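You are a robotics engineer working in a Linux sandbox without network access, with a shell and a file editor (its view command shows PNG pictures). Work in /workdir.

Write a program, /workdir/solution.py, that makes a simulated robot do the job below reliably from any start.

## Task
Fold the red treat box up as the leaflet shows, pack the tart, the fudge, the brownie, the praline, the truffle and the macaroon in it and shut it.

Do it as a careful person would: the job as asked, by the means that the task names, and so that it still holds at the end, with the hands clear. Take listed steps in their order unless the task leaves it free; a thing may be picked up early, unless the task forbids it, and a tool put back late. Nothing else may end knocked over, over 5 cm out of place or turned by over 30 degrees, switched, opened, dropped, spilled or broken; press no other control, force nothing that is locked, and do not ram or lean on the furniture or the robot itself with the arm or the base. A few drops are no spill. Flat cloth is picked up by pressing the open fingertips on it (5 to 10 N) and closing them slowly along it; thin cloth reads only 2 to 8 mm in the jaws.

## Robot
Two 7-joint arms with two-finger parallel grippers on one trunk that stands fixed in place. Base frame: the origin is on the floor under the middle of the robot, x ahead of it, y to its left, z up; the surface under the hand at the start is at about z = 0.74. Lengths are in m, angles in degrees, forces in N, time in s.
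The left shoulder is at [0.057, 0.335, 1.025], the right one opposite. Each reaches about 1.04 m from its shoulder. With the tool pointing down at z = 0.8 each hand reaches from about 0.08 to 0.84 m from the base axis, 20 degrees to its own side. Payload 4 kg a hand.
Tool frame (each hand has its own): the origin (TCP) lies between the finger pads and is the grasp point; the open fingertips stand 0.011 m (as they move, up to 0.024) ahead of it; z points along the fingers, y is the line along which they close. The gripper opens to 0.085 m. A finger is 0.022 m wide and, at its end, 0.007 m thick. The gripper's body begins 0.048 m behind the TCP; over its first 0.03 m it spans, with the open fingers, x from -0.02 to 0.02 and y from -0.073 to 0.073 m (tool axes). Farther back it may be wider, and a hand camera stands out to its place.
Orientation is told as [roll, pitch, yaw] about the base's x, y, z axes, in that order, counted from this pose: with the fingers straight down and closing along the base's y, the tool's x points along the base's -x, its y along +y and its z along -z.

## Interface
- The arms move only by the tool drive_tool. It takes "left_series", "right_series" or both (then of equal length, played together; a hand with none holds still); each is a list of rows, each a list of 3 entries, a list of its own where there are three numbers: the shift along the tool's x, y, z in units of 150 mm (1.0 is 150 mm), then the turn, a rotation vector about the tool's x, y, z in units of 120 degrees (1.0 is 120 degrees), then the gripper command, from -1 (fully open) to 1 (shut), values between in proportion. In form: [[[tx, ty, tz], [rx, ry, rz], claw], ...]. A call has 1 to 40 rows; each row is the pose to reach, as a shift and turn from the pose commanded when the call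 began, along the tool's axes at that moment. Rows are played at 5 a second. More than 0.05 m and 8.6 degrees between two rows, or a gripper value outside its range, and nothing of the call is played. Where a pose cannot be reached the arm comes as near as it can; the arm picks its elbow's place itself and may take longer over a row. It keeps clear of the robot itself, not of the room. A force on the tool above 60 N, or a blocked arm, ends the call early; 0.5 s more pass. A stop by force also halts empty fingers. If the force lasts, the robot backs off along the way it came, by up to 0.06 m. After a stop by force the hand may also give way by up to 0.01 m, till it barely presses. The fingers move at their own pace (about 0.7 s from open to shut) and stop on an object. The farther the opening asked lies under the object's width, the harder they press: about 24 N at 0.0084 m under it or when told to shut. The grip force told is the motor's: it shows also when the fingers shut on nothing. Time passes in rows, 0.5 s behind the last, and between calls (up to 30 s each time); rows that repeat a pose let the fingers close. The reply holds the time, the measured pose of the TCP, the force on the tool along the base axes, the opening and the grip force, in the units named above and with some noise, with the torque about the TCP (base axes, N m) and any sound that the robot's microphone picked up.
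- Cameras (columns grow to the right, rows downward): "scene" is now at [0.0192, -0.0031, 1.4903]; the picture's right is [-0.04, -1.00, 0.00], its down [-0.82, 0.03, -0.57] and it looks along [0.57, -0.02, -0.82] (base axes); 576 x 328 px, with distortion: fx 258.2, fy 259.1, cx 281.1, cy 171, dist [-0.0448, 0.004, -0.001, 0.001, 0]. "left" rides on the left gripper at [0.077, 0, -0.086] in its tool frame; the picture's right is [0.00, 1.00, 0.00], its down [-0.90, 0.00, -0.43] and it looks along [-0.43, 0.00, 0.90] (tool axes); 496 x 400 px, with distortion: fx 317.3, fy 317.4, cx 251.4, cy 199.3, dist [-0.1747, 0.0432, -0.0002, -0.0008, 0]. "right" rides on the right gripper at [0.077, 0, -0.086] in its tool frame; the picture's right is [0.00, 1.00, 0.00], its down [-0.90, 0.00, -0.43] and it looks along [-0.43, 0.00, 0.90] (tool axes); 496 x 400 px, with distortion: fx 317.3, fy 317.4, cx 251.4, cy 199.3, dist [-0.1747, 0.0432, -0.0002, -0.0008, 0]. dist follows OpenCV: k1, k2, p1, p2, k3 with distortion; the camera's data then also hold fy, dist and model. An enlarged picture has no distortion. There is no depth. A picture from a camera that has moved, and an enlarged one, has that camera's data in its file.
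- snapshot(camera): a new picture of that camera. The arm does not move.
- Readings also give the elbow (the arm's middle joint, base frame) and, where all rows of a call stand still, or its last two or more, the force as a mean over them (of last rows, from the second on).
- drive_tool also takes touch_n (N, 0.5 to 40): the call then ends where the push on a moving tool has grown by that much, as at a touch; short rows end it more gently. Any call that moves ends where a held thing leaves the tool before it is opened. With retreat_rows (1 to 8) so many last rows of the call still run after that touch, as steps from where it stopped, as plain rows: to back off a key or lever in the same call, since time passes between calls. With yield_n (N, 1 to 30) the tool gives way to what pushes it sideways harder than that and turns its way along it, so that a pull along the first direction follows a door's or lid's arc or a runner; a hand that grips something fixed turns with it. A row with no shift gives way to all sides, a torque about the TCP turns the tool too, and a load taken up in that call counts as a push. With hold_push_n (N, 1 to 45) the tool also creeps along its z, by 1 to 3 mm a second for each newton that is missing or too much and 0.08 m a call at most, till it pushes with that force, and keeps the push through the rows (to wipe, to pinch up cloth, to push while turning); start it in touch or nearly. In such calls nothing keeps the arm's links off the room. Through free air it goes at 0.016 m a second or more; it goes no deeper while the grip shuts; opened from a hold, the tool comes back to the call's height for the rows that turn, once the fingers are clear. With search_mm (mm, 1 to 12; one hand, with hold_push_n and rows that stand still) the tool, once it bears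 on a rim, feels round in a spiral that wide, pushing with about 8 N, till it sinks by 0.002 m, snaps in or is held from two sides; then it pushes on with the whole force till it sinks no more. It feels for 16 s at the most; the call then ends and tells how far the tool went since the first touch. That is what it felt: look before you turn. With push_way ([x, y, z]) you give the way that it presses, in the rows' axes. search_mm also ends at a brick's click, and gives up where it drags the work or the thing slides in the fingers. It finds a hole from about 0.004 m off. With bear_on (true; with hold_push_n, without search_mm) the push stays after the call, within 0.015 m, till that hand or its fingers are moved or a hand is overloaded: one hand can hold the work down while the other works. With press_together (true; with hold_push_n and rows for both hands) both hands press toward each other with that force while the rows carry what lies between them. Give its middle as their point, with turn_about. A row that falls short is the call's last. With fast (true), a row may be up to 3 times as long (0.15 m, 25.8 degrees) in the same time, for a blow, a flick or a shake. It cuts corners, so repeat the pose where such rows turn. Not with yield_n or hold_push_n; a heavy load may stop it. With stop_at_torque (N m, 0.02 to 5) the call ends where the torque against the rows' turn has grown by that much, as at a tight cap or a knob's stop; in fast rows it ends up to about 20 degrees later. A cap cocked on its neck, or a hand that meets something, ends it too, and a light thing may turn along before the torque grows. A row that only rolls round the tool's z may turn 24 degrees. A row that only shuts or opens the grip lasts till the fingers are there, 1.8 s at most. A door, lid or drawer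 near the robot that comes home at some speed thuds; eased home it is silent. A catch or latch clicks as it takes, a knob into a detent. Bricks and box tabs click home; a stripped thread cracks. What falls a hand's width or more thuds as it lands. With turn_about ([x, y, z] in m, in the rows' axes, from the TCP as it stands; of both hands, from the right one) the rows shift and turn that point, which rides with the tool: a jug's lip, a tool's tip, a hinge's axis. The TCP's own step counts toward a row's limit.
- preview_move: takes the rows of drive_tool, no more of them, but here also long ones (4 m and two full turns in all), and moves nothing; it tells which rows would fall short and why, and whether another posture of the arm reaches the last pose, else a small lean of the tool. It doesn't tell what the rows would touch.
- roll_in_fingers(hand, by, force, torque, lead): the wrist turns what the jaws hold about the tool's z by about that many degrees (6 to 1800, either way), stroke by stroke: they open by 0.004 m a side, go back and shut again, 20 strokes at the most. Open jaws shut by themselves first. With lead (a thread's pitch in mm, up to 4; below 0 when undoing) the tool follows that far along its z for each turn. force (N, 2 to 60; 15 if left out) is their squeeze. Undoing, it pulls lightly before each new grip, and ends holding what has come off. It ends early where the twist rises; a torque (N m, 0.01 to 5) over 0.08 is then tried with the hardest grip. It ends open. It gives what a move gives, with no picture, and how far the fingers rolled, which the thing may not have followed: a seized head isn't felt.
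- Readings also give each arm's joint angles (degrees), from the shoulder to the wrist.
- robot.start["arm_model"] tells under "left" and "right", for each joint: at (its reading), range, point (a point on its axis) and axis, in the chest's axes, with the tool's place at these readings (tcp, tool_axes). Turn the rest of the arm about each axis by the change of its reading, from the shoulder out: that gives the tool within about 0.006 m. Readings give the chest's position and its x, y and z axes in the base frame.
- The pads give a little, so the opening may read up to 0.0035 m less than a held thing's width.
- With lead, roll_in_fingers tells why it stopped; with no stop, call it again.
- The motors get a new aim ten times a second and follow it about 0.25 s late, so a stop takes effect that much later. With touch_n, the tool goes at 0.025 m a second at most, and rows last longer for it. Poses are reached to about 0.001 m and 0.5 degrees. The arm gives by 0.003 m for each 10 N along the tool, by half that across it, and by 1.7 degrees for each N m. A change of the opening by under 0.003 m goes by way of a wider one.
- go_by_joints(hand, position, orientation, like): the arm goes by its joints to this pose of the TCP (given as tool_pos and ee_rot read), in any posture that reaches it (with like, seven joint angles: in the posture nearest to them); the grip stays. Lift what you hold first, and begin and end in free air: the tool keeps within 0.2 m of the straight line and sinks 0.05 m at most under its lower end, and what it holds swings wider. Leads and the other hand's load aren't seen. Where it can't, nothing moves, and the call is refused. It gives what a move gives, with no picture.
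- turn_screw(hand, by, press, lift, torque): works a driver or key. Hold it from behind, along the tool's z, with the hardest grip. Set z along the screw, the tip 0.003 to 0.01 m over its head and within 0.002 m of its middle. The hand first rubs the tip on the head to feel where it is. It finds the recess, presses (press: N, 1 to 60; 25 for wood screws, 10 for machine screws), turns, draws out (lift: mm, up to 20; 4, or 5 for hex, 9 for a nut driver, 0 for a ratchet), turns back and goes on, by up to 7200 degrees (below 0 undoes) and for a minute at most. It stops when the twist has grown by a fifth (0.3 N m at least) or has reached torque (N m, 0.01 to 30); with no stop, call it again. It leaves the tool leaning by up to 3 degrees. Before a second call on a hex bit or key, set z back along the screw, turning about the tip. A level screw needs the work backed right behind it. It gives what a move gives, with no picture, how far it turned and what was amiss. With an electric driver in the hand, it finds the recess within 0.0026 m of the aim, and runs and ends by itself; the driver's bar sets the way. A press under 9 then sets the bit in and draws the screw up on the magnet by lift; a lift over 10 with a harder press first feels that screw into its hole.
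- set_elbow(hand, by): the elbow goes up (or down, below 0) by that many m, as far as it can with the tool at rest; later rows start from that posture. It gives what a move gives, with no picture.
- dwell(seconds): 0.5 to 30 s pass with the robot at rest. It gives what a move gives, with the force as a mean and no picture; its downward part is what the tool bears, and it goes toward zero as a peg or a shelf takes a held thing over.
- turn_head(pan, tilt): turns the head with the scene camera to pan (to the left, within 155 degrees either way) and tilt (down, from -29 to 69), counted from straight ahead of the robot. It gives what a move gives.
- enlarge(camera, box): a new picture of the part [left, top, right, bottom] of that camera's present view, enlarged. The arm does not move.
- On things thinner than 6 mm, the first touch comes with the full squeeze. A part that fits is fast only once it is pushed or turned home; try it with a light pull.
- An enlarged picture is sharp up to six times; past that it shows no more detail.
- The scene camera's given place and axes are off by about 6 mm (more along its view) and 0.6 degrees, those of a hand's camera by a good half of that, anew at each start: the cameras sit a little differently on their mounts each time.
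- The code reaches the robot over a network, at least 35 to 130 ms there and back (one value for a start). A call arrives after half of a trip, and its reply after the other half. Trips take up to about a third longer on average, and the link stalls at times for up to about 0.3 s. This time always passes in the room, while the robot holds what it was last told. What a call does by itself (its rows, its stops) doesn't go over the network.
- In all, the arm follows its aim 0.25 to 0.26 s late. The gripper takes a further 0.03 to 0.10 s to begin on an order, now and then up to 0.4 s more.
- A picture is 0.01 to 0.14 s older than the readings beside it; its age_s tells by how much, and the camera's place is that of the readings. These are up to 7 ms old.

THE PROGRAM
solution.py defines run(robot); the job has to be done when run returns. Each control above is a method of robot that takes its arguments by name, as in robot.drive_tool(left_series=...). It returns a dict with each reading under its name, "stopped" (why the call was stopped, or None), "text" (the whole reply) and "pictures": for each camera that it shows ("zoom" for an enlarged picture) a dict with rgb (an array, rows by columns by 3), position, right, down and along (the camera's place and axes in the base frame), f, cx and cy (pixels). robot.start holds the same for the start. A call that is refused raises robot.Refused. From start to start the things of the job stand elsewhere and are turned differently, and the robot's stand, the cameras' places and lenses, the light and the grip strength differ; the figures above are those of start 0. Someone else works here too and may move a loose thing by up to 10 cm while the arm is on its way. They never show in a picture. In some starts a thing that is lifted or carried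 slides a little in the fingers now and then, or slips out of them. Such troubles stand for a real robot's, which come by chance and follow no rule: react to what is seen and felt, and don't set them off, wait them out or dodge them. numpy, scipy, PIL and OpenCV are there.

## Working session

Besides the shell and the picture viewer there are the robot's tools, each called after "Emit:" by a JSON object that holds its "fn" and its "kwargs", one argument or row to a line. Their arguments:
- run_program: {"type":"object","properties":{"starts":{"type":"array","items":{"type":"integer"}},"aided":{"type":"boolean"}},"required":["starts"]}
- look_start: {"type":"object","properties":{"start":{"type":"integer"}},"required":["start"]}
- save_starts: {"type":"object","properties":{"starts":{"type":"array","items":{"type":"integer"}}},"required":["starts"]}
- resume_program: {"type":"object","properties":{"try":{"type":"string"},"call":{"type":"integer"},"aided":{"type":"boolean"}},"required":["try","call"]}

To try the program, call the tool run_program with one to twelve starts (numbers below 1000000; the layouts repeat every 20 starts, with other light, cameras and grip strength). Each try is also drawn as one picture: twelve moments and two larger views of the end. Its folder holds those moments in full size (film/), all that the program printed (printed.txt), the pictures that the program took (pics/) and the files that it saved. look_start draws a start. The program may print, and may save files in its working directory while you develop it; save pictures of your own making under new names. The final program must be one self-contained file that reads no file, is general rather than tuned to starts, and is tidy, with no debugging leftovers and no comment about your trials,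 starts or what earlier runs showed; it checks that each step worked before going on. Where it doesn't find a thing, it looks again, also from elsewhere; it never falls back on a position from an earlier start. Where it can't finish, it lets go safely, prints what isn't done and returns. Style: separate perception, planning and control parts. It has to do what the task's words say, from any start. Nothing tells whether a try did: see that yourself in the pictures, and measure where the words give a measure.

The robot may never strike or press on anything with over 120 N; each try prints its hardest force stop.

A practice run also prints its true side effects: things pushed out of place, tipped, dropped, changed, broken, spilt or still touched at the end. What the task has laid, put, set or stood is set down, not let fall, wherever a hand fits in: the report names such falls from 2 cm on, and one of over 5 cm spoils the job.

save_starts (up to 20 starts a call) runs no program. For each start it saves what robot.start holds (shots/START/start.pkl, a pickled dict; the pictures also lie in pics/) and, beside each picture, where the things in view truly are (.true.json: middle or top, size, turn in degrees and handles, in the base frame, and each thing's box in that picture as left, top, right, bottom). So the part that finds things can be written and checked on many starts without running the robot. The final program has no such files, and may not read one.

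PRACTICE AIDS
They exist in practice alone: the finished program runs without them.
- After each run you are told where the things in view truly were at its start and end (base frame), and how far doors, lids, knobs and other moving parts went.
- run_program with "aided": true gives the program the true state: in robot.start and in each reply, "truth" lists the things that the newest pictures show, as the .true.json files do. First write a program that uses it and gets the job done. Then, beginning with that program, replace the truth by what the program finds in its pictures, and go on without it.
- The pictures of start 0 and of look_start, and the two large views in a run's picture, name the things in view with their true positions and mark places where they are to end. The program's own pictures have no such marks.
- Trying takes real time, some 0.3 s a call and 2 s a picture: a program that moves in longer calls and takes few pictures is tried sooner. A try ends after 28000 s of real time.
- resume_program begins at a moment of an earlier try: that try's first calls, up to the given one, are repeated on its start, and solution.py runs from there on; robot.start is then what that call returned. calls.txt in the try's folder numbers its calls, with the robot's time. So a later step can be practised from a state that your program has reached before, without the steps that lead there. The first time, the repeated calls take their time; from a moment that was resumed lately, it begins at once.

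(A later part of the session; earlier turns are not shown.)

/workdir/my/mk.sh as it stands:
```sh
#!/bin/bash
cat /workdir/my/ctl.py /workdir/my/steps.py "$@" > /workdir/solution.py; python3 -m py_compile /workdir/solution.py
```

```bash
cd /workdir; cat src/f_job.py
```

```text
# ======================================================================================
# The job
# ======================================================================================

REST = {"left": (0.40, 0.29, 0.27), "right": (0.36, -0.55, 0.27)}
OVER_WALLS = 0.09
DRAG_FORCE = 18.0
FRONT = ("front wall", "wall top", "inner wall")


class Job:
    def __init__(self, robot):
        self.hands = Hands(robot)
        self.eyes = Eyes(robot, self.hands)
        self.box = Box(Frame([0.5, -0.15, ROUGH_TABLE_HEIGHT], 0))
        self.table = None

    @property
    def frame(self):
        return self.box.frame

    # ---------------------------------------------------------------- means

    def survey(self, search=None, *hands):
        self.box = self.eyes.survey(self.box, search or {}, hands)

    def move(self, hand, *poses, **options):
        return self.hands.move(**{hand: list(poses)}, **options)

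    def raised(self, pose, height=OVER_WALLS):
        return pose.at_height(max(pose.tip[2], self.frame.origin[2] + height))

    def way_to(self, hand, pose, height=OVER_WALLS):
        """Up, across and down to a pose."""
        return [self.raised(self.hands.aim[hand], height), self.raised(pose, height), pose]

    def rest_pose(self, hand):
        return Frame([0, 0, self.frame.origin[2]], 0).pose(REST[hand])

    def hold(self, hand, spot, lean):
        """Set a fingertip on a flat part of the box and press it to the table."""
        for _ in range(3):
            tilt = lean_in_reach(hand, self.frame, [*spot, 0], lean)
            self.move(hand, *self.way_to(hand, self.frame.pose([*spot, OVER_WALLS], lean=tilt))[:2])
            self.survey(None, hand)
            if norm(self.frame.local(self.hands.aim[hand].tip)[:2] - spot) < 0.015:
                down = self.frame.pose([*spot, CARD + tip_droop(tilt) - 0.001], lean=tilt)
                self.move(hand, self.raised(down), down.moved(UP * 0.01), down)
                return
        raise Failure("the box does not keep still")

    def bear(self, hand, sideways=(0, 0), force=32.0):
        """Bear down with the holding hand, leaning against a push that is to come."""
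        span = norm(self.hands.aim[hand].wrist - SHOULDER[hand])
        force = min(force, float(np.interp(span, [0.55, 0.68], [32, 27])))
        self.hands.press({hand: self.frame.way([*sideways, -force])})
        self.move(hand, self.hands.aim[hand], push=-UP * force, bear_on=True)

    def let_go(self, hand):
        self.hands.press({hand: np.zeros(3)}, tolerance=4.0)
        self.move(hand, self.hands.aim[hand].moved(UP * 0.015), self.raised(self.hands.aim[hand]), slack=0.04)

    # ---------------------------------------------------------------- getting ready

    def find_blank(self):
        hands, eyes = self.hands, self.eyes
        for hand in ("right", "left"):
            hands.swing(hand, self.rest_pose(hand))
        hands.call("turn_head", pan=-4, tilt=57)
        for attempt in range(3):
            try:
                self.box = eyes.locate(self.box, list(PANELS), 0.35)
                self.box = eyes.calibrate(self.look_over_blank(), self.box)
                self.table = Table(eyes.wide, self.box)
                return
            except Failure:
                if attempt == 2:
                    raise
                hands.move(**{hand: self.way_to(hand, self.rest_pose(hand).moved(UP * 0.04)) for hand in REST})

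    def look_over_blank(self):
        """Views of the blank from the head and from both hands; the table's height is felt as well."""
        hands, views = self.hands, [self.eyes.zoom_on(self.box)]
        for height, turned in ((0.22, 90), (0.13, 0)):
            poses = {}
            for hand, side, y in (("left", 1, 0.12), ("right", -1, -0.19)):
                lean = lean_in_reach(hand, self.frame, [0, y, height])
                poses[hand] = self.frame.pose([0, y, height], 180 - side * turned - self.frame.yaw, lean)
            hands.move(**{hand: [pose] for hand, pose in poses.items()})
            views += [self.eyes.snap(hand) for hand in poses]
        self.move("right", hands.aim["right"].at_height(self.frame.origin[2] + 0.02))
        if not hands.touch("right", -UP * 0.04):
            raise Failure("the table is not where it seems to be")
        pose = hands.aim["right"]
        height = pose.tip[2] - np.abs(pose.axes[2, :2]) @ (HALF_FINGER, 0.0075) - CARD + 0.0005
        self.box = Box(Frame([*self.frame.origin[:2], height], self.frame.yaw))
        return views

    def slide_blank(self):
        """Draw the blank with two fingertips to where there is room to fold it."""
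        for _ in range(5):
            goal = choose_work_place(self.table, self.frame)
            if goal is None:
                return
            self.drag(goal)
            self.box = self.eyes.locate(self.box, list(PANELS), 0.2)
        if norm(self.frame.origin - goal.origin) > 0.025:
            raise Failure("the blank does not slide")

    def drag(self, goal):
        hands, frame, path = self.hands, self.frame, drag_path(self.frame, goal)
        backs = np.array([[0, y, 0] for y in (-0.28, -0.25, -0.22, -0.19, -0.12)])
        back = backs[np.argmax(np.append(self.table.support(frame.point(backs))[:-1] > 0.04, True))]
        ways = {}
        for hand, spot, side in (("left", vec(0, 0.18, 0), 1), ("right", back, -1)):
            lean = lean_in_reach(hand, goal, goal.local([step.point(spot) for step in path]), (-8, 10 * side))
            spot = spot + UP * (CARD + tip_droop(lean) - 0.001)
            way = [Pose(step.point(spot), goal.tool(180, lean)) for step in path]
            ways[hand] = way + [way[-1].moved(unit(way[-1].tip - way[0].tip + UP * 1e-4) * DRAG_FORCE * GIVE / 2)]
        hands.move(**{hand: self.way_to(hand, way[0], 0.05) for hand, way in ways.items()})
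        hands.press({hand: -UP * DRAG_FORCE for hand in ways}, tolerance=4.0)
        hands.move(**{hand: [pose.at_height(hands.aim[hand].tip[2]) for pose in way[1:]] for hand, way in ways.items()},
                   step=0.02, slack=0.04)
        hands.press({hand: np.zeros(3) for hand in ways}, tolerance=4.0)
        hands.move(**{hand: [hands.aim[hand].moved(UP * 0.015), self.raised(hands.aim[hand], 0.12)] for hand in ways},
                   slack=0.04)

    # ---------------------------------------------------------------- folding

    def pry(self, hand, spot, out, yaw, lean, radius, top, push):
        """Raise a flat panel a little by the friction of a fingertip that presses against its edge."""
        hands, inward = self.hands, -self.frame.way(out)
        self.move(hand, *self.way_to(hand, self.frame.pose(spot + UP * (0.005 + tip_droop(lean)), yaw, lean)))
        hands.touch(hand, -UP * 0.008)
        self.move(hand, *[hands.aim[hand].moved(-UP * min(0.0005 * row, 0.0015)) for row in range(1, 7)], push=inward * push)
        start = hands.aim[hand].moved(UP * max(0.0, hands.force(hand)[2]) * GIVE / 2)
        arc = [start.moved(radius * (inward * (1 - cosd(a)) + UP * sind(a))) for a in np.linspace(0, top, 7)]
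        self.move(hand, *arc, push=(inward * cosd(top / 3) - UP * sind(top / 3)) * push)
        start = hands.aim[hand]
        off = -inward * ((spot - self.frame.local(start.tip)) @ out + 0.002)
        self.move(hand, *[start.moved(off * share - UP * 0.006 * share) for share in (0.35, 0.7, 1.0, 1.0)], slack=0.03)

    def crease(self, flap, angle):
        """Fold a panel far over and keep it there, so that it springs back to upright."""
        lean = flap.lean("right", self.frame)

        def at(point):
            return self.frame.pose(point + UP * tip_droop(lean) / 2, flap.yaw, lean)

        way = [at(flap.behind(a)) for a in np.linspace(15, angle, 10)]
        start = [at(flap.beside(0.008, 0.014)), at(flap.beside(0.004, 0.003))]
        if norm(self.hands.aim["right"].tip - start[0].tip) > 0.02:
            start.insert(0, start[0].at_height(self.hands.aim["right"].tip[2]))
        self.move("right", *start, *way, slack=0.02)
        self.hands.settle("right", way[-1], tries=3, limit=11.5)
        self.hands.call("dwell", seconds=5)
        self.move("right", *way[:-5:-1], at(flap.fold + flap.out * 0.035 + UP * 0.05), at(flap.fold + flap.out * 0.05 + UP * OVER_WALLS))

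    def fold_up(self, name, pry_along, crease_along, angle, enough):
        """With the left hand holding its parent down, stand a panel up with the right one."""
        flap = Flap(name, pry_along)
        ears = {ear: (-30, 15) for ear, panel in PANELS.items() if panel.parent == name}
        push = 14.0
        for _ in range(7):
            if self.box.angles[name] < 8:
                self.bear("left", flap.out[:2] * push / 2)
                self.pry("right", flap.beside(0.006, 0), flap.out, flap.yaw, flap.lean("right", self.frame),
                         flap.length, 42, push)
                self.survey({name: (0, 45)}, "right")
                push = min(push + 2, 18)
            else:
                self.crease(Flap(name, crease_along), angle)
                self.survey({name: (0, 110), **ears}, "right")
                angle += 3
            if self.box.angles[name] >= enough:
                return
        raise Failure("the %s does not stay up" % name)

    def fold_sides(self):
        self.hold("left", (0, 0.058), (-10, 22))
        for side in SIDES.values():
            self.fold_up(side + " side", 0.03, -0.04, 148, 79)

    def fold_ear(self, hand, sx, sy, lean=(0, 0)):
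        name = "%s %s ear" % (SIDES[sx], ENDS[sy])
        for last in (162, 166, 170):
            def at(*angles):
                return [behind_ear(self.frame, hand, sx, sy, angle, lean) for angle in angles]

            first = min(-30.0, self.box.angles[name] - 20) if self.box.angles[name] < 40 else self.box.angles[name] - 35
            self.move(hand, *self.way_to(hand, *at(first)), *at(*np.linspace(first, last, 11)[1:]), *at(last))
            self.move(hand, *at(140, 110, 80, 50), self.raised(*at(50)))
            self.survey({SIDES[sx] + " side": (70, 100), name: (-30, 130)}, hand)
            if self.box.angles[name] >= 72:
                return
        raise Failure("the %s does not stay in" % name)

    def straighten_side(self, sx):
        """Nudge a side that leans out, since it would lift its ear into the way of the inner wall."""
        name = SIDES[sx] + " side"
        for x in (0.1015, 0.099):
            if self.box.angles[name] >= 86.5:
                return
            lean = lean_in_reach("left", self.frame, [sx * 0.125, 0.07, 0.035], (0, 12), (0.4, 1.0))
            x -= sx * 0.021 * np.tan(np.radians(lean[0])) * (sx * lean[0] < 0)
            off, on = (self.frame.pose([sx * out, 0.07, 0.035], lean=lean) for out in (x + 0.023, x))
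            self.move("left", *self.way_to("left", off), on, on)
            self.move("left", off, self.raised(off))
            self.survey({name: (70, 100)}, "left")

    def fold_ears(self):
        self.bear("left", force=20.0)
        for sx in (1, -1):
            self.fold_ear("right", sx, -1)
        self.let_go("left")
        self.move("left", self.frame.pose([0, 0.16, 0.1], lean=(0, 10)))
        self.hold("right", (0, -0.056), (0, -20))
        self.bear("right", force=20.0)
        for sx, lean in ((1, (-8, 8)), (-1, (0, 0))):
            self.fold_ear("left", sx, 1, lean)
            self.straighten_side(sx)

    def catch_front(self):
        """Pry the end of the inner wall off the table."""
        end = PANELS["inner wall"].corners[2, 1]
        for push in (14.0, 15.0, 16.5, 18.0):
            self.bear("right", (0, push / 2))
            self.pry("left", vec(0, end + HALF_FINGER + 0.006, 0), vec(0, 1, 0), 270, (0, 0), 0.06, 48, push)
            self.box = self.box.folded(dict.fromkeys(FRONT, 0.0))
            self.survey({"front wall": (0, 15), "wall top": (0, 15), "inner wall": (-10, 30)}, "left")
            if self.box.point("inner wall", [0, end, 0])[2] - self.frame.origin[2] > 0.009:
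                return
        raise Failure("the front wall does not come off the table")

    def raise_front(self):
        def at(angle, roll=90, lag=0.018):
            spot = [0, HALF_DEPTH + 0.108 * cosd(angle) + 0.0105 + (90 - roll) * 0.00006, max(0.003, 0.112 * sind(angle) - lag)]
            return self.frame.pose(spot, 180 + roll, lean_in_reach("left", self.frame, spot, ease=(1.0, 0.7)))

        self.move("left", self.frame.pose([0, 0.231, 0.02], 270), self.frame.pose([0, 0.2245, 0.003], 270),
                  *[at(angle) for angle in (11, 15, 20, 26, 32, 40, 48, 56)],
                  at(64, 65, 0.022), at(72, 40, 0.027), at(79, 15, 0.032), at(84, 0, 0.036))

    def roll_inner_wall(self):
        """Turn the inner wall over the ears with the jaws as a fork, pinch it home and press its tabs in."""
        hands, frame = self.hands, self.frame
        along = lean_in_reach("left", frame, [0, 0.085, 0.01], ease=(1.0, 0.01))[0]

        def jaws(inner, outer, height, lean=0):
            return astride_front(frame, inner, outer, height, (along, lean))

        over = [(0.104 - 0.026 * sind(a), 0.056 + 0.026 * cosd(a)) for a in np.linspace(10, 55, 4)]
        self.move("left", *[jaws(y, y, z, 20) for y, z in over])
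        for way in ([(0.0785, 0.0925, 0.071, 20), (0.0745, 0.1075, 0.070, 20), (0.0725, 0.1075, 0.067, 20)],
                    [(0.0715, 0.1055, 0.063, 20), (0.0715, 0.1055, 0.059, 20)],
                    [(0.0715, 0.1015, 0.057, 20), (0.0715, 0.1015, 0.055, 20)],
                    [(0.0715, 0.1005, 0.051, 18), (0.0715, 0.1005, 0.049, 18)],
                    [(0.0715, 0.0995, 0.043, 14), (0.0715, 0.0995, 0.041, 14)],
                    [(0.0695, 0.0985, 0.033, 9), (0.0665, 0.0985, 0.025, 4), (0.0645, 0.0985, 0.019), (0.0645, 0.0985, 0.016)],
                    [(0.0685, 0.098, 0.011), (0.0725, 0.098, 0.011)],
                    [(0.0785, 0.0975, 0.011)] + [(0.0895, 0.0895, 0.012)] * 4):
            self.move("left", *[jaws(*stage) for stage in way], slack=0.025)
        for _ in range(4):
            if hands.width("left") > 0.012:
                self.move("left", *[hands.aim["left"].moved(frame.way([0, 0.004, 0.002]))] * 3, slack=0.025)
        palm_on_wall = frame.pose([0, 0.0915, 0.024], lean=(-40, 0))
        self.move("left", frame.pose([0, 0.0915, 0.016], lean=(min(along, -15), 0)), palm_on_wall, palm_on_wall, slack=0.03)
        clicks = hands.heard("click")
        for force in (25, 38, 44):
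            if clicks < 2:
                self.move("left", *[hands.aim["left"]] * 5, push=-UP * force)
                clicks += hands.heard("click")
        hands.press({"left": np.zeros(3)})
        return clicks >= 2

    def fold_front(self):
        self.catch_front()
        self.raise_front()
        if not self.roll_inner_wall():
            raise Failure("the inner wall's tabs do not click home")
        self.box = self.box.folded({"front wall": 90.0, "wall top": 82.0, "inner wall": 98.0,
                                    "near front ear": 90.0, "far front ear": 90.0})
        self.let_go("right")
        self.survey()
        shift = self.frame.way([0, np.clip(-0.06 - self.frame.origin[1], 0, 0.11), 0])
        self.move("left", self.hands.aim["left"].moved(shift), step=0.02)
        self.box = Box(Frame(self.frame.origin + shift, self.frame.yaw), self.box.angles)
        opened = self.hands.aim["left"].opened(0.03)
        self.move("left", opened, opened, opened.moved(UP * 0.005), slack=0.03)
        self.hands.move(left=[self.raised(opened)], right=[self.frame.pose([-0.1, -0.34, 0.1])])

    def fold_wings(self):
        self.hold("left", (0, -0.2), (-10, 22))
        for side in SIDES.values():
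            self.fold_up(side + " wing", -0.24, -0.29, 144, 79)
        self.move("right", self.frame.pose([0.1, -0.35, 0.1]))
        self.fold_up("flap", 0, 0, 143, 77)

    def raise_back(self):
        """Lift the lid by its flap until a finger fits under it, then push it up till the back wall stands."""
        self.let_go("left")
        self.hold("left", (0, 0.02), (0, 15))
        self.bear("left", force=20.0)
        for _ in range(3):
            frame = self.frame
            self.move("right", *self.way_to("right", holding_flap(frame, 0, 0.04, -0.04)), holding_flap(frame, 0, 0.04))
            self.move("right", *[holding_flap(frame, 0, 0)] * 3)
            self.move("right", *[holding_flap(frame, rise, 0) for rise in np.linspace(10, 60, 6)])
            self.hands.call("dwell", seconds=3)
            self.move("right", *[holding_flap(frame, rise, 0) for rise in (50, 40, 30)])
            self.move("right", *[holding_flap(frame, 30, 0.04)] * 3, holding_flap(frame, 30, 0.04, -0.02))
            self.move("right", frame.pose([0, -0.33, 0.18], 135), frame.pose([0, -0.39, 0.12], 90, (0, -LID_LEAN)))
            self.survey({"back wall": (0, 40), "lid": (-20, 20), "flap": (60, 100)}, "right")
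            if self.lid_rise() > 9:
                break
        else:
            raise Failure("the lid does not come off the table")
        self.move("right", self.frame.pose([0, -0.365, 0.02], 90, (0, -LID_LEAN)))
        up = [under_lid_end(self.frame, rise) for rise in (9, 16, 22, 30, 40, 50, 58)]
        up += [on_lid(self.frame, swing, 0.158) for swing in (65, 75, 85, 95)]
        self.move("right", *up)
        self.hands.call("dwell", seconds=3)
        self.move("right", *up[-2:1:-1], self.frame.pose([0, -0.39, 0.06], 90, (0, -LID_LEAN)))
        self.survey({"back wall": (10, 80), "lid": (-25, 30)}, "right")
        if self.box.angles["back wall"] < 20:
            raise Failure("the back wall does not stay raised")
        self.let_go("left")

    def lid_rise(self):
        """How steeply the lid's end is seen from the foot of the back wall."""
        end = self.frame.local(self.box.point("lid", [0, FLAP_FOLD, CARD / 2]))
        return np.degrees(np.arctan2(end[2] - CARD / 2, -HALF_DEPTH - end[1]))

    # ---------------------------------------------------------------- shutting

    def shut_lid(self):
        """The right hand swings the lid over; the left one keeps the box from sliding and tucks the flap in."""
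        self.survey({"back wall": (10, 80), "lid": (-25, 30)})
        frame = self.frame

        def left(y, z, lean):
            return frame.pose([0, y, z], lean=(0, lean))

        self.move("left", *self.way_to("left", left(0.125, 0.075, 30)), left(0.114, 0.04, 30), left(0.1055, 0.04, 30))
        self.move("right", *[under_lid_end(frame, rise) for rise in (22, 30, 38, 48, 58)],
                  *[on_lid(frame, swing, 0.158) for swing in (65, 75, 85)],
                  *[on_lid(frame, *stage) for stage in ((95, 0.14), (105, 0.11), (115, 0.085))])
        self.move("right", *[on_lid(frame, *stage) for stage in ((124, 0.075), (133, 0.07), (142, 0.06), (150, 0.055), (158, 0.05))
                             for _ in range(2)])
        self.box = self.box.folded({"back wall": 90.0, "near back ear": 90.0, "far back ear": 90.0})
        self.survey({"lid": (40, 80), "flap": (60, 100)})
        self.move("left", left(0.128, 0.045, 25), left(0.1235, 0.066, 25), *[left(y, 0.066, 25) for y in (0.1035, 0.0935, 0.0855, 0.0855)])
        self.move("right", *[on_lid(frame, swing, 0.05) for swing in (164, 164, 168, 168, 172, 172)], slack=0.025)
        self.move("left", left(0.0985, 0.068, 25), left(0.16, 0.08, 25))
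        self.move("right", on_lid(frame, 176, 0.05), on_lid(frame, 176, 0.05), slack=0.025)
        self.hands.press({"right": np.zeros(3)})
        self.move("right", self.hands.aim["right"].moved(UP * 0.03), on_lid(frame, 168, 0.15), on_lid(frame, 176, 0.15), slack=0.025)
        self.move("right", *[self.hands.aim["right"]] * 8, push=-UP * 8)
        self.hands.call("dwell", seconds=4)
        self.let_go("right")
        self.hands.move(**{hand: self.way_to(hand, self.rest_pose(hand)) for hand in REST})
        self.survey({"lid": (40, 95)})
```

```bash
cd /workdir; cat src/c_perception.py
```

```text
# ======================================================================================
# Perception
# ======================================================================================

CAMERA_SPREAD = {"scene": (0.007, 0.7), "left": (0.004, 0.4), "right": (0.004, 0.4)}  # m, degrees
PROBE = 1.6  # pixels to either side of an edge at which its two colours are read


def sample(image, pixels, outside=0.0):
    flat = np.asarray(pixels, np.float32).reshape(-1, pixels.shape[-2], 2)
    values = cv2.remap(image, flat[..., 0], flat[..., 1], cv2.INTER_LINEAR, borderValue=outside)
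    return values.reshape(pixels.shape[:-1] + image.shape[2:])


class View:
    """A picture, its camera, and the balls that stand for the arms in it."""

    def __init__(self, camera, picture, arms, error):
        self.camera, self.picture, self.arms = camera, picture, arms
        self.rgb = cv2.GaussianBlur(picture["rgb"].astype(np.float32), (0, 0), 0.6)
        red, green = self.rgb[..., 0], self.rgb[..., 1]
        self.redness, self.red_light = (red - green) / (red + green + 12), red - 1.1 * green
        self.size = vec(*self.rgb.shape[1::-1])
        self.focal = vec(picture["f"], picture.get("fy", picture["f"]))
        self.centre = vec(picture["cx"], picture["cy"])
        self.distortion = np.asarray(picture.get("dist", np.zeros(5)), float)
        self.mount(error)

    def mount(self, error):
        """Correct the camera's told place by a shift and a turn in its own axes."""
        told = np.array([self.picture[key] for key in ("right", "down", "along")]).T
        self.eye = np.array(self.picture["position"]) + told @ error[:3]
        self.axes = told @ cv2.Rodrigues(np.radians(error[3:]))[0]

    def project(self, points):
        local = (points - self.eye) @ self.axes
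        plane = np.clip(local[..., :2] / np.maximum(local[..., 2:], 1e-3), -1.5, 1.5)
        (k1, k2, p1, p2, k3), x, y = self.distortion, plane[..., 0], plane[..., 1]
        r2 = x * x + y * y
        skew = np.stack([2 * p1 * x * y + p2 * (r2 + 2 * x * x), p1 * (r2 + 2 * y * y) + 2 * p2 * x * y], axis=-1)
        return (plane * (1 + r2 * (k1 + r2 * (k2 + r2 * k3)))[..., None] + skew) * self.focal + self.centre

    def shows(self, points, margin=4):
        """Which points lie in the picture and are not hidden by an arm."""
        pixels = self.project(points)
        shown = np.all((pixels > margin) & (pixels < self.size - 1 - margin), axis=-1)
        rays = points - self.eye
        depth = np.linalg.norm(rays, axis=-1)
        for *middle, radius in self.arms:
            to_ball = np.array(middle) - self.eye
            if norm(to_ball) > radius * 1.1:
                along = rays @ to_ball / depth
                shown &= (to_ball @ to_ball - along ** 2 > radius ** 2) | (along < 0) | (along > depth + radius)
        return shown


class Edges:
    """The points on the rims of some panels at which a view should show red beside another colour."""

    def __init__(self, view, box, names):
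        self.view = view
        owner = np.concatenate([[name] * len(PANELS[name].rim) for name in names])
        flat = np.vstack([PANELS[name].rim for name in names])
        points = np.vstack([box.point(name, PANELS[name].rim) for name in names])
        ways = np.vstack([PANELS[name].rim_way @ box.places[name][0].T for name in names])
        rays = points - view.eye
        across = np.cross(rays, ways)
        slant = np.linalg.norm(across, axis=1) / np.linalg.norm(rays, axis=1)
        across *= (PROBE / view.focal[0] / np.maximum(slant, 1e-6))[:, None]
        (met_a, red_a), (met_b, red_b) = (box.cast(view.eye, rays + side * across) for side in (-0.05, 0.05))
        across *= np.where(red_a, 1, -1)[:, None]
        keep = (red_a != red_b) & ((met_a == owner) | (met_b == owner)) & (slant > 0.3) & view.shows(points)
        keep[keep] = box.cast(view.eye, (rays - 2.2 * across)[keep])[1] & ~box.cast(view.eye, (rays + 1.3 * across)[keep])[1]
        self.owner, self.flat, self.pixels = owner[keep], flat[keep], view.project(points[keep])
        run = view.project(points[keep] + ways[keep] * 0.001) - self.pixels
        normal = run[:, ::-1] * vec(1, -1) / np.linalg.norm(run, axis=1)[:, None]
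        outward = view.project(points[keep] + across[keep]) - self.pixels
        self.normal = normal * np.sign(np.sum(normal * outward, axis=1))[:, None]
        self.pixel_size = np.linalg.norm(rays[keep], axis=1) / view.focal[0]

    def __len__(self):
        return len(self.pixels)

    def _profile(self, image, offsets):
        return sample(image, self.pixels[:, None] + self.normal[:, None] * offsets[:, None])

    def _contrast(self, offsets):
        inside, outside = (self._profile(self.view.redness, offsets + side) for side in (-PROBE, PROBE))
        return np.clip((inside - 0.22) / 0.1, 0, 1) * np.clip((inside - outside - 0.04) / 0.14, 0, 1)

    def agreement(self):
        """For each point, from 0 to 1, how well the picture shows such an edge just there."""
        return self._contrast(np.zeros(1))[:, 0] if len(self) else np.zeros(0)

    def find(self, reach):
        """Keep the points that have an edge within reach (m), and note how far off it lies."""
        if not len(self):
            return self
        span = np.maximum(reach / self.pixel_size, 2.0)
        offsets = np.arange(-np.ceil(span.max()) - 1, np.ceil(span.max()) + 1.1, 0.5)
        drop = self._profile(self.view.red_light, offsets - 0.75) - self._profile(self.view.red_light, offsets + 0.75)
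        before, here, after = drop[:, :-2], drop[:, 1:-1], drop[:, 2:]
        offsets = offsets[1:-1]
        peak = (here >= before) & (here > after) & (here > 6) & (self._contrast(offsets) > 0.5)
        places = offsets + 0.25 * (after - before) / np.maximum(2 * here - before - after, 1e-6)
        places = np.where(peak & (np.abs(offsets) <= span[:, None]), places, np.inf)
        nearest = places[np.arange(len(self)), np.abs(places).argmin(axis=1)]
        keep = np.isfinite(nearest)
        self.pixels = self.pixels[keep] + self.normal[keep] * nearest[keep, None]
        self.owner, self.flat, self.normal = self.owner[keep], self.flat[keep], self.normal[keep]
        self.pixel_size = self.pixel_size[keep]
        self.groups = {name: self.owner == name for name in np.unique(self.owner)}
        return self

    def misses(self, box):
        """How many pixels each found edge lies off the model."""
        points = np.zeros((len(self), 3))
        for name, chosen in self.groups.items():
            points[chosen] = box.point(name, self.flat[chosen])
        return np.sum((self.pixels - self.view.project(points)) * self.normal, axis=1)


def fit_box(views, box, names, folds=(), errors=None, reaches=(0.008, 0.004, 0.002)):
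    """Move the model until the rims of the named panels lie on the edges in the pictures.

    The given folds may turn. With errors (by camera) the cameras' mounts are corrected in it as well.
    """
    cameras = sorted({view.camera for view in views}) if errors is not None else []
    start, values = box, np.zeros(3 + len(folds) + 6 * len(cameras))
    spread = np.concatenate([[0.01, 0.01, 4.0], [4.0] * len(folds)] + [np.repeat(CAMERA_SPREAD[c], 3) for c in cameras])

    def model(v):
        v = v * spread
        for camera, error in zip(cameras, v[3 + len(folds):].reshape(-1, 6)):
            errors[camera] = error
        for view in views if cameras else []:
            view.mount(errors[view.camera])
        frame = Frame(start.frame.origin + vec(v[0], v[1], 0), start.frame.yaw + v[2])
        return Box(frame, {**start.angles, **{name: start.angles[name] + d for name, d in zip(folds, v[3:])}})

    def residuals(v):
        trial = model(v)
        misses = np.concatenate([edges.misses(trial) for edges in found]) / softness
        return np.append(np.sign(misses) * np.sqrt(np.log1p(misses ** 2)) * softness * 0.6, v)

    for reach in reaches:
        box, softness = model(values), reach / 0.002
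        found = [edges for edges in (Edges(view, box, names).find(reach) for view in views) if len(edges)]
        if found:
            values = least_squares(residuals, values, method="lm", diff_step=None, max_nfev=12 * len(values)).x
    return model(values)


def agreement(views, box, names):
    return np.concatenate([Edges(view, box, names).agreement() for view in views])


def search_fold(views, box, name, low, high):
    """The box with one panel at the angle for which the pictures best show its rim."""
    trials = [box.folded({name: angle}) for angle in np.arange(low, high + 0.1, 1.5)]
    return max(trials, key=lambda trial: np.sum(agreement(views, trial, [name]) - 0.35))


class Plan:
    """A view redrawn as seen from straight above, true for what lies at one height."""

    def __init__(self, view, low, high, height, pixel):
        self.low, self.pixel, self.height = vec(*low), pixel, height
        x, y = np.meshgrid(*(np.arange(a, b, pixel) for a, b in zip(low, high)), indexing="ij")
        points = np.stack([x, y, np.full_like(x, height)], axis=-1)
        pixels = view.project(points)
        self.rgb, self.redness = sample(view.rgb, pixels), sample(view.redness, pixels)
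        self.shown = view.shows(points, margin=1)
        self.eye = view.eye

    def cells(self, points):
        """Columns and rows of points given in the base frame."""
        return ((np.asarray(points)[..., :2] - self.low) / self.pixel)[..., ::-1]

    def place(self, cell):
        return np.append(self.low + np.asarray(cell)[::-1] * self.pixel, self.height)

    def silhouette(self, box):
        mask = np.zeros(self.shown.shape, np.uint8)
        for name, panel in PANELS.items():
            rays = box.point(name, panel.corners) - self.eye
            corners = self.eye + rays * ((self.height - self.eye[2]) / rays[:, 2:])
            cv2.fillConvexPoly(mask, np.round(self.cells(corners) * 16).astype(np.int32), 1, shift=4)
        return mask


def grown(mask, cells):
    return cv2.dilate(mask.astype(np.uint8), cv2.getStructuringElement(cv2.MORPH_ELLIPSE, (2 * cells + 1,) * 2)) > 0


def find_box(view, box, reach):
    """Look for the box's red shape at any heading, within reach (m) of where it was."""
    origin, size = box.frame.origin, 0.45
    plan = Plan(view, origin[:2] - reach - size, origin[:2] + reach + size, origin[2], 0.005)
    picture = (np.clip((plan.redness - 0.26) / 0.08, -1, 1) * plan.shown).astype(np.float32)
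    rim, best = int(reach / plan.pixel), (-np.inf, box)
    for yaw in np.arange(-180, 180, 3.0):
        shape = plan.silhouette(Box(Frame(origin, yaw), box.angles))[rim:-rim, rim:-rim]
        template = (2.0 * shape - grown(shape, 5)).astype(np.float32)
        _, score, _, cell = cv2.minMaxLoc(cv2.matchTemplate(picture, template, cv2.TM_CCORR))
        if score > best[0]:
            shift = (vec(*cell[::-1]) - rim) * plan.pixel
            best = (score, Box(Frame(origin + vec(*shift, 0), yaw), box.angles))
    return best[1]


class Table:
    """The table top as the scene camera shows it: where it ends, and what stands on it."""

    def __init__(self, view, box):
        self.plan = plan = Plan(view, (0.1, -0.95), (1.05, 0.65), box.frame.origin[2], 0.005)
        card = plan.silhouette(box)
        beside = -plan.redness[grown(card, 8) & ~grown(card, 2) & plan.shown]
        green = plan.shown & (-plan.redness > np.percentile(beside, 60) - 0.05)
        broad = cv2.morphologyEx((green | grown(card, 2)).astype(np.uint8), cv2.MORPH_OPEN, np.ones((9, 9)))
        labels = cv2.connectedComponents(broad)[1]
        whole = green & (labels == np.bincount(labels[card > 0]).argmax())
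        self.top = cv2.fillConvexPoly(np.zeros_like(card), cv2.convexHull(cv2.findNonZero(whole.astype(np.uint8))), 1) > 0
        self.free = self.top & (green | grown(card, 2))

    def _depth(self, mask, points):
        inside, outside = (cv2.distanceTransform(m.astype(np.uint8), cv2.DIST_L2, 5) for m in (mask, ~mask))
        depth = (inside - outside - np.where(mask, 0.5, -0.5)).astype(np.float32) * self.plan.pixel
        return sample(depth, self.plan.cells(points), outside=-0.2)

    def room(self, points):
        """How far points are from anything but the box, or from the table's edge; below 0 where they are not clear."""
        return self._depth(self.free, points)

    def support(self, points):
        """How far points lie inside the table's edge."""
        return self._depth(self.top, points)


class Eyes:
    """Takes pictures and keeps track of the box in them."""

    def __init__(self, robot, hands):
        self.robot, self.hands = robot, hands
        self.errors = {camera: np.zeros(6) for camera in CAMERA_SPREAD}
        self.wide = None

    def snap(self, camera):
        picture = self.robot.snapshot(camera=camera)["pictures"][camera]
        view = View(camera, picture, self.hands.balls(), self.errors[camera])
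        self.wide = view if camera == "scene" else self.wide
        return view

    def zoom(self, points, margin=9):
        pixels = self.wide.project(points)
        low = np.clip(pixels.min(axis=0) - margin, 0, self.wide.size - 40)
        high = np.clip(pixels.max(axis=0) + margin, low + 40, self.wide.size)
        picture = self.robot.enlarge(camera="scene", box=[int(v) for v in (*low, *high)])["pictures"]["zoom"]
        return View("scene", picture, self.hands.balls(), self.errors["scene"])

    def zoom_on(self, box):
        return self.zoom(np.vstack([box.point(name, panel.corners) for name, panel in PANELS.items()]))

    @staticmethod
    def _steady(views, box, names, reaches):
        """The box fitted by the named panels, and whether the pictures bear it out."""
        box = fit_box(views, box, names, [name for name in names if box.angles[name]], reaches=reaches)
        marks = agreement(views, box, names)
        return box, marks.sum() > 25 and marks.mean() > 0.6

    def locate(self, box, names, reach):
        """Search the table for the box."""
        box = find_box(self.snap("scene"), box, reach)
        box, sure = self._steady([self.zoom_on(box)], box, names, (0.016, 0.008, 0.004, 0.002))
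        if not sure:
            raise Failure("the box is not to be seen")
        return box

    def calibrate(self, views, box):
        """Find the cameras' true mounts from several views of the flat blank."""
        errors = dict(self.errors)
        box = fit_box(views, box, list(PANELS), errors=errors, reaches=(0.02, 0.012, 0.008, 0.004, 0.002, 0.002))
        if min(np.mean(np.append(agreement([view], box, list(PANELS)), 0)) for view in views) < 0.6:
            raise Failure("the cameras do not agree on where the blank is")
        self.errors = errors
        self.wide.mount(errors["scene"])
        return box

    def survey(self, box, search, hands=()):
        """The box as it is now; search gives the range of angles of each panel that may have moved."""
        steady = [name for name in PANELS if name not in with_offspring(search)]
        views = [self.zoom_on(box)] + [self.snap(hand) for hand in hands]
        fitted, sure = self._steady(views, box, steady, (0.008, 0.004, 0.002))
        if not sure:
            fitted = self.locate(box, steady, 0.2)
            views[0] = self.zoom_on(fitted)
        for name, (low, high) in search.items():
            fitted = search_fold(views, fitted, name, low, high)
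        folds = [name for name in PANELS if fitted.angles[name] or name in search]
        return fit_box(views, fitted, list(PANELS), folds, reaches=(0.003, 0.002))
```

```bash
cd /workdir; cat src/d_planning.py src/e_control.py src/dev.py src/mk.sh
```

```text
# ======================================================================================
# Planning (box axes, unless a Frame or Pose is returned)
# ======================================================================================

LID = LID_FOLD - FLAP_FOLD
BEST_PLACE = vec(0.47, -0.17)


def lean_in_reach(hand, frame, points, lean=(0, 0), ease=(1.0, 1.0)):
    """The lean nearest to the wished one at which a hand reaches these points; ease weighs a change along x and y."""
    extra = np.stack(np.meshgrid(*[np.arange(-30.0, 31.0)] * 2), axis=-1).reshape(-1, 2)
    tilts = np.radians(extra + lean)
    size = np.linalg.norm(tilts, axis=1, keepdims=True)
    ups = frame.way(np.hstack([tilts * np.sinc(size / np.pi), np.cos(size)]))
    wrists = frame.point(np.atleast_2d(points))[:, None] + ups * (WRIST_TO_TCP + tip_reach(0))
    spans = np.linalg.norm(wrists - SHOULDER[hand], axis=-1)
    misses = np.abs(spans - np.clip(spans, *WRIST_RANGE)).max(axis=0)
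    return extra[np.argmin(misses * 5000 + np.linalg.norm(extra / ease, axis=1))] + lean


def tip_droop(lean):
    """How much lower than its middle a leaning fingertip's corner is."""
    return HALF_FINGER * sind(abs(lean[0])) + 0.0075 * sind(abs(lean[1]))


def choose_work_place(table, frame):
    """Where the blank lies on the table, in reach of both hands and with room for them; None if it lies well."""
    needs = [(*point[:2], 0.012) for panel in PANELS.values() for point in panel.rim[::12]]
    needs += [(-0.163, 0.03, 0.010), (0.0, 0.232, 0.024), (0.18, 0.15, 0.005)]
    needs = np.array(needs + [(0.215, y, 0.008) for y in np.linspace(-0.28, 0.06, 6)])

    def costs(places, yaw):
        spots = places[:, None] + needs[:, :2] @ turn(UP, yaw)[:2, :2].T
        crowding = np.maximum(needs[:, 2] - table.room(spots), 0).max(axis=1)
        return (crowding / 0.003) ** 2 + np.sum(((places - BEST_PLACE) / 0.05) ** 2, axis=1) + (wrap(yaw) / 3) ** 2

    places = np.stack(np.meshgrid(np.arange(0.36, 0.63, 0.005), np.arange(-0.42, -0.04, 0.01)), axis=-1).reshape(-1, 2)
    options = {yaw: costs(places, yaw) for yaw in (-6, -3, 0, 3, 6)}
    yaw = min(options, key=lambda yaw: options[yaw].min())
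    if costs(frame.origin[None, :2], frame.yaw)[0] < options[yaw].min() + 2.0:
        return None
    return Frame([*places[options[yaw].argmin()], frame.origin[2]], yaw)


def drag_path(frame, goal):
    """Places that take the blank back from the treats and to the goal, and a little past it for the fingers' slip."""
    drawn_back = Frame(frame.point([0, min(0.0, frame.local(goal.origin)[1]) / 2, 0]), frame.yaw)
    past = Frame(goal.origin, frame.yaw + 1.2 * wrap(goal.yaw - frame.yaw))
    return [frame, drawn_back] + [drawn_back.towards(past, share) for share in np.linspace(0, 1, 7)[1:]]


class Flap:
    """A panel whose parent lies flat, and the fingertip's places when folding it up."""

    def __init__(self, name, along):
        panel = PANELS[name]
        self.out, self.length = panel.out, panel.length
        self.fold = self.out * (panel.corners[0] @ self.out) + np.abs(np.cross(self.out, UP)) * along
        self.yaw = 180 if abs(self.out[0]) > 0.5 else 90

    def beside(self, gap, height):
        return self.fold + self.out * (self.length + HALF_FINGER + gap) + UP * height

    def behind(self, angle):
        """Against the panel's outer face, near its free edge, when it stands at that angle."""
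        if angle < 90:
            out, up = self.length * cosd(angle), max(0.001, self.length * sind(angle) - 0.013)
        else:
            out, up = (self.length - 0.013) * vec(cosd(angle), sind(angle))
        return (self.fold + self.out * (out + HALF_FINGER + CARD / 2 * sind(angle))
                + UP * (up + CARD / 2 * (1 - min(0, cosd(angle)))))

    def lean(self, hand, frame):
        ease = 1 - 0.8 * np.abs(self.out[:2])
        return lean_in_reach(hand, frame, [self.beside(0.01, 0), self.behind(150)], ease=ease)


def behind_ear(frame, hand, sx, sy, angle, lean):
    """The fingertip low on the outer face of an ear that is turned in by that angle."""
    normal = vec(sx * cosd(angle), sy * sind(angle), 0)
    spot = vec(sx * (HALF_WIDTH + 0.001 - 0.042 * sind(angle)), sy * (EAR_FOLD + 0.042 * cosd(angle)),
               0.008 + 0.006 * sind(max(angle, 0)))
    spot += normal * (CARD / 2 + HALF_FINGER * abs(cosd(angle)) + 0.0075 * abs(sind(angle)))
    return frame.pose(spot, lean=lean_in_reach(hand, frame, spot, lean + 10 * normal[:2], 1 - 0.7 * np.abs(normal[:2])))


def astride_front(frame, inner, outer, height, lean):
    """The jaws astride the front wall, their tips at these distances from the box's middle."""
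    opening = max(0.0, outer - inner) / cosd(lean[1])
    height += HALF_FINGER * sind(abs(lean[0])) / 2 - opening / 2 * sind(lean[1])
    return frame.pose([0, (inner + outer) / 2, height], lean=lean, opening=opening)


def holding_flap(frame, rise, opening, depth=0.025):
    """The jaws astride the lid's flap, the back wall and the lid being raised as one by that angle."""
    end = vec(0, -HALF_DEPTH, CARD / 2) + (WALL + LID) * vec(0, -cosd(rise), sind(rise))
    spot = end + (PANELS["flap"].length - depth) * vec(0, -cosd(rise + 82), sind(rise + 82))
    return frame.pose(spot, lean=(0, rise * 0.85 - 8), opening=opening)


LID_LEAN = 35


def under_lid_end(frame, rise):
    """The leaning finger under the lid's end, the back wall and the lid being raised as one."""
    end = vec(0, -HALF_DEPTH, CARD / 2) + (WALL + LID) * vec(0, -cosd(rise), sind(rise))
    spot = end + 0.025 * vec(0, sind(LID_LEAN), -cosd(LID_LEAN)) - 0.0125 * vec(0, cosd(LID_LEAN), sind(LID_LEAN))
    return frame.pose(spot, 90, (0, -LID_LEAN))


def on_lid(frame, swing, radius):
    """The fingertip on the lid's outer face, so far from its fold; swing is 90 upright and 180 shut."""
    rise = min(swing, 90)
    fold = vec(0, -HALF_DEPTH - WALL * cosd(rise), CARD / 2 + WALL * sind(rise))
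    gap = CARD / 2 + HALF_FINGER * abs(sind(swing + LID_LEAN))
    spot = fold + radius * vec(0, -cosd(swing), sind(swing)) - gap * vec(0, sind(swing), cosd(swing))
    return frame.pose(spot, 90, (0, -LID_LEAN))



# ======================================================================================
# Control
# ======================================================================================

EASY_POSTURE = [0, 25, 0, 90, 0, 65, 0]


class Hands:
    """Drives the arms along lists of poses and keeps their latest readings."""

    def __init__(self, robot):
        self.robot, self.reply = robot, robot.start
        self.aim = {}
        for hand in SHOULDER:
            width = self.width(hand)
            self.aim[hand] = self.measured(hand, 0.0 if width < 0.012 else min(width, MAX_OPENING))

    def width(self, hand):
        return self.reply[hand + "_gripper_width"]

    def force(self, hand):
        return np.array(self.reply[hand + "_force"])

    def heard(self, sound):
        return sum(line.count(sound) for line in self.reply["text"].splitlines() if line.startswith("heard"))

    def measured(self, hand, opening):
        axes = Rotation.from_euler("xyz", self.reply[hand + "_ee_rot"], degrees=True).as_matrix() @ TOOL_DOWN
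        return Pose(np.array(self.reply[hand + "_tool_pos"]) + axes[:, 2] * tip_reach(opening), axes, opening)

    def balls(self):
        """Balls (middle and radius) that together cover both arms."""
        balls = []
        for hand, pose in self.aim.items():
            half, elbow = self.width(hand) / 2, np.array(self.reply[hand + "_elbow"])
            finger = [(0.008, half + 0.006, 0.015), (0.024, half + 0.007, 0.016), (0.04, half + 0.01, 0.019),
                      (0.06, half + 0.017, 0.023), (0.085, half / 2 + 0.032, 0.031)]
            balls += [(*pose.behind(up, y=side * out), radius) for up, out, radius in finger for side in (-1, 1)]
            balls.append((*pose.behind(0.128, x=0.072), 0.036))
            for a, b in ((pose.behind(0.135), pose.wrist), (pose.wrist, elbow), (elbow, SHOULDER[hand])):
                balls += [(*middle, 0.064) for middle in np.linspace(a, b, 7)]
        return balls

    def _steps(self, hand, way, step):
        a, steps = self.aim[hand], []
        for b in way:
            spin = Rotation.from_matrix(a.axes.T @ b.axes).as_rotvec()
            length = max(norm(b.tip - a.tip), norm(b.tcp - a.tcp))
            only_rolls = length < 1e-5 and norm(spin[:2]) < 1e-5
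            count = max(1, int(np.ceil(max(length / step, np.degrees(norm(spin)) / (22 if only_rolls else 8.3)))))
            for t in np.arange(1, count + 1) / count:
                steps.append(Pose(a.tip + (b.tip - a.tip) * t, a.axes @ Rotation.from_rotvec(spin * t).as_matrix(),
                                  a.opening + (b.opening - a.opening) * t))
            a = b
        return steps

    def _rows(self, hand, poses):
        a = self.aim[hand]
        return [[(a.axes.T @ (p.tcp - a.tcp) / 0.15).tolist(),
                 (np.degrees(Rotation.from_matrix(a.axes.T @ p.axes).as_rotvec()) / 120).tolist(),
                 float(np.clip(1 - 2 * p.opening / MAX_OPENING, -1, 1))] for p in poses]

    def move(self, step=0.045, push=None, slack=0.015, **options):
        """Take the hands named left= and right= through their poses; tell whether the move was cut short.

        Poses count from where a hand is measured to be, so a load that it bears is carried along.
        push is a force to keep up on the way, slack how far a hand may end from its last pose.
        """
        ways = {hand: self._steps(hand, options.pop(hand), step) for hand in SHOULDER if hand in options}
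        count = max(map(len, ways.values()))
        ways = {hand: way + way[-1:] * (count - len(way)) for hand, way in ways.items()}
        if push is not None:
            options.update(hold_push_n=norm(push), push_way=(unit(push) @ self.aim[next(iter(ways))].axes).tolist())
        for first in range(0, count, 40):
            part = {hand: way[first:first + 40] for hand, way in ways.items()}
            rows = {hand + "_series": self._rows(hand, way) for hand, way in part.items()}
            try:
                self.reply = self.robot.drive_tool(**rows, **options)
            except self.robot.Refused as refusal:
                raise Failure("a move was refused: %s" % refusal)
            stopped = self.reply["stopped"]
            self._update({hand: way[-1] for hand, way in part.items()}, stopped)
            if stopped and "touch_n" not in options and "held thing left" not in stopped:
                raise Failure(stopped)
            if stopped:
                return True
            for hand, way in part.items():
                if push is None and norm(self.aim[hand].tip - way[-1].tip) > slack:
                    raise Failure("the %s hand did not get where it was sent" % hand)
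        return False

    def _update(self, sent, stopped):
        for hand in SHOULDER:
            last = sent.get(hand, self.aim[hand])
            now = self.measured(hand, last.opening)
            astray = norm(now.axes - last.axes) > 0.04 and norm(self.force(hand)) < 2.5
            self.aim[hand] = now if astray or (stopped and hand in sent) else Pose(now.tip, last.axes, last.opening)

    def call(self, control, **arguments):
        """Use one of the robot's controls that leave the tools where they are."""
        self.reply = getattr(self.robot, control)(**arguments)
        self._update({}, None)

    def swing(self, hand, pose):
        """Go to a pose in free air, into the posture with the elbow up."""
        orientation = Rotation.from_matrix(pose.axes @ TOOL_DOWN).as_euler("xyz", degrees=True)
        try:
            self.reply = self.robot.go_by_joints(hand=hand, position=pose.tcp.tolist(),
                                                 orientation=orientation.tolist(), like=EASY_POSTURE)
            self._update({hand: pose.opened(self.aim[hand].opening)}, self.reply["stopped"])
        except self.robot.Refused:
            halfway = turn(UP, -90 if hand == "left" else 90) @ pose.axes
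            self.move(**{hand: [Pose(pose.tip, halfway), pose]})
            self.call("set_elbow", hand=hand, by=0.2)

    def settle(self, hand, pose, tolerance=0.001, tries=2, limit=25.0):
        """Bring a hand that gives way to a light load exactly to a pose."""
        for _ in range(tries):
            if norm(self.aim[hand].tip - pose.tip) > tolerance and norm(self.force(hand)) < limit:
                self.move(**{hand: [pose] * 2}, slack=0.03)

    def touch(self, hand, shift, force=2.0):
        """Move until the tool meets something; tell whether it did."""
        return self.move(**{hand: [self.aim[hand].moved(shift)]}, touch_n=force)

    def press(self, forces, tolerance=2.5, tries=4):
        """Bear on the work with these forces (by hand), making use of the arms' give."""
        for _ in range(tries):
            ways = {}
            for hand, force in forces.items():
                miss = force + self.force(hand)
                inward = unit((SHOULDER[hand] - self.aim[hand].tip) * vec(1, 1, 0))
                if norm(miss) > tolerance:
                    shift = miss * GIVE - inward * miss[2] * GIVE * SPRAWL
                    ways[hand] = [self.aim[hand].moved(shift * share) for share in (0.35, 0.7, 1.0, 1.0)]
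            if not ways:
                return
            self.move(**ways, slack=0.05)

# ---------------- dev only
import pickle, traceback, time as _time
_log = open('log.txt', 'w')
def log(*a):
    _log.write(' '.join(str(np.round(x,4).tolist() if isinstance(x,np.ndarray) else x) for x in a) + '\n'); _log.flush()
SH={'right side':'near side','left side':'far side','right front ear':'near front ear','left front ear':'far front ear','right back ear':'near back ear','left back ear':'far back ear','right lid wing':'near wing','left lid wing':'far wing','lid flap':'flap'}
def ab(n): return n if ' ' not in n else ''.join(w[0] for w in n.split()) + ('g' if 'wing' in n else '')
def T_of(r): return {SH.get(n,n):t for t in r.get('truth',[]) or [] for n in [t['name'].replace('red treat box ','').replace('red treat ','')]}
def fmt(v,k=1): return ','.join(f'{x*k:.0f}' for x in v)
class Proxy:
    def __init__(s, robot, n=0): s.r, s.n, s.start, s.Refused, s.truth = robot, n, robot.start, robot.Refused, T_of(robot.start); s.fresh = dict(s.truth)
    def __getattr__(s, name):
        def f(**k):
            r = getattr(s.r, name)(**k); s.n += 1
            if name in ('snapshot', 'enlarge'): s.fresh.update(T_of(r))
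            else: s.fresh = T_of(r)
            s.truth.update(T_of(r))
            return r
        return f
def install(J, P):
    H = J.hands; count = [0]
    def state(tag):
        f = J.frame; T = P.fresh
        hs = ' '.join(f"{h[0].upper()}({fmt(f.local(H.aim[h].tip),1000)})F({fmt(H.force(h)@f.axes)})" + (f"w{H.width(h)*1000:.0f}" if H.width(h) > .002 else '') for h in SHOULDER)
        an = ' '.join(f"{ab(k)}={t['now']:.0f}" for k, t in sorted(T.items()) if 'now' in t and abs(t['now']) > 1)
        b = f"box({fmt(f.local(T['box']['centre'])[:2],1000)},{wrap(T['box']['yaw']-180-f.yaw):.0f})" if 'box' in T else ''
        extra = [l for l in H.reply['text'].split('\n') if l and not l.startswith(('time', 'left', 'right', 'chest', 'head'))]
        log(f"  {tag} #{P.n} t{H.reply['time']:.0f} {hs} | {an} {b}", *extra)
    def wrapm(name):
        old = getattr(H, name)
        def f(*a, **k):
            import inspect
            tag = next((x.function for x in inspect.stack(0)[1:] if x.function not in ('move', 'f', 'w', '<listcomp>', '<dictcomp>')), '?')
            try: return old(*a, **k)
            finally: state(tag)
        setattr(H, name, f)
    for n in ('move', 'call', 'swing'): wrapm(n)
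    old = J.eyes.survey; snaps = []
    for n in ('snap', 'zoom'):
        def mk(o):
            def w(*a, **k):
                v = o(*a, **k); snaps.append(v); return v
            return w
        setattr(J.eyes, n, mk(getattr(J.eyes, n)))
    def survey(box, search, hands=()):
        snaps.clear(); t = _time.process_time(); new = None
        try:
            new = old(box, search, hands); return new
        finally:
            count[0] += 1; T = P.fresh
            pk = lambda b: (b.frame.origin, b.frame.yaw, b.angles)
            pickle.dump(dict(views=[(v.camera, v.picture, v.arms, J.eyes.errors[v.camera]) for v in snaps], box=pk(box), new=new and pk(new), search=search, truth=T, wide=(J.eyes.wide.picture, J.eyes.errors['scene'])), open(f'sv{count[0]:02d}.pkl', 'wb'))
            if new:
                f = new.frame
                an = ' '.join(f"{ab(k)}={a:.0f}" + (f"/{T[k]['now']:.0f}" if k in T and abs(T[k]['now'] - a) > 2 else '' if k in T else '?') for k, a in sorted(new.angles.items()) if abs(a) > 1 or k in search or abs(T.get(k, {}).get('now', 0)) > 2)
                b = f"err({fmt(f.local(T['box']['centre'])[:2],1000)},{wrap(T['box']['yaw']-180-f.yaw):.1f})" if 'box' in T else ''
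                m = agreement(snaps, new, list(PANELS))
                log(f"SV{count[0]} #{P.n} moved({fmt(box.frame.local(f.origin)[:2],1000)},{f.yaw-box.frame.yaw:.1f}) {b} {an} ag {m.mean():.2f}/{len(m)} pics {len(snaps)} cpu {_time.process_time()-t:.1f}")
    J.eyes.survey = survey
    J.state = state
def dev_run(robot, steps, resume=None):
    P = Proxy(robot, resume['n'] if resume else 0); J = Job(P); install(J, P); H = J.hands
    if resume:
        J.eyes.errors = {c: np.array(e) for c, e in resume['errors'].items()}
        J.box = Box(Frame(*resume['frame']), resume['angles']); J.eyes.snap('scene')
        for h, (ax, op) in resume['aim'].items(): H.aim[h] = Pose(H.measured(h, op).tip, np.array(ax), op)
        for k, v in resume.get('extra', {}).items(): setattr(J, k, v)
    try:
        for s in steps:
            r = H.reply
            log('STEP', s if isinstance(s, str) else s.__name__, '#%d' % P.n, 't%.0f' % r['time'], 'at', fmt(J.frame.origin, 1000), '%.1f' % J.frame.yaw, 'J', fmt(r['left_joint angles']), fmt(r['right_joint angles']))
            open('states.txt', 'a').write(repr(dict(step=s if isinstance(s, str) else s.__name__, n=P.n, errors={c: e.tolist() for c, e in J.eyes.errors.items()}, frame=(J.frame.origin.tolist(), J.frame.yaw), angles={k: float(a) for k, a in J.box.angles.items()}, aim={h: (H.aim[h].axes.tolist(), float(H.aim[h].opening)) for h in SHOULDER})) + '\n')
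            getattr(J, s)() if isinstance(s, str) else s(J)
        log('DONE t%.0f' % H.reply['time'], 'at', fmt(J.frame.origin, 1000), '%.1f' % J.frame.yaw)
    except Exception as e:
        log('FAIL', repr(e), ' <- '.join(f'{f.name}:{f.lineno}' for f in traceback.extract_tb(e.__traceback__)[::-1] if f.name not in ('f', 'move', 'w')), 'J', fmt(H.reply['left_joint angles']), fmt(H.reply['right_joint angles']))
#!/bin/bash
# usage: mk.sh "python list of steps" [run_dir step [nth]]
cd /workdir
cat src/a_*.py src/b_*.py src/c_*.py src/d_*.py src/e_*.py src/f_*.py src/dev.py > solution.py
[ -f my/extra.py ] && cat my/extra.py >> solution.py
R=None
if [ -n "$2" ]; then R=$(grep "'step': '$3'" runs/$2/states.txt | head -1); echo "resume $2 call $(echo $R | grep -o "'n': [0-9]*")"; fi
printf "\n\ndef run(robot):\n    dev_run(robot, $1, %s)\n" "$R" >> solution.py
python3 -m py_compile solution.py
```

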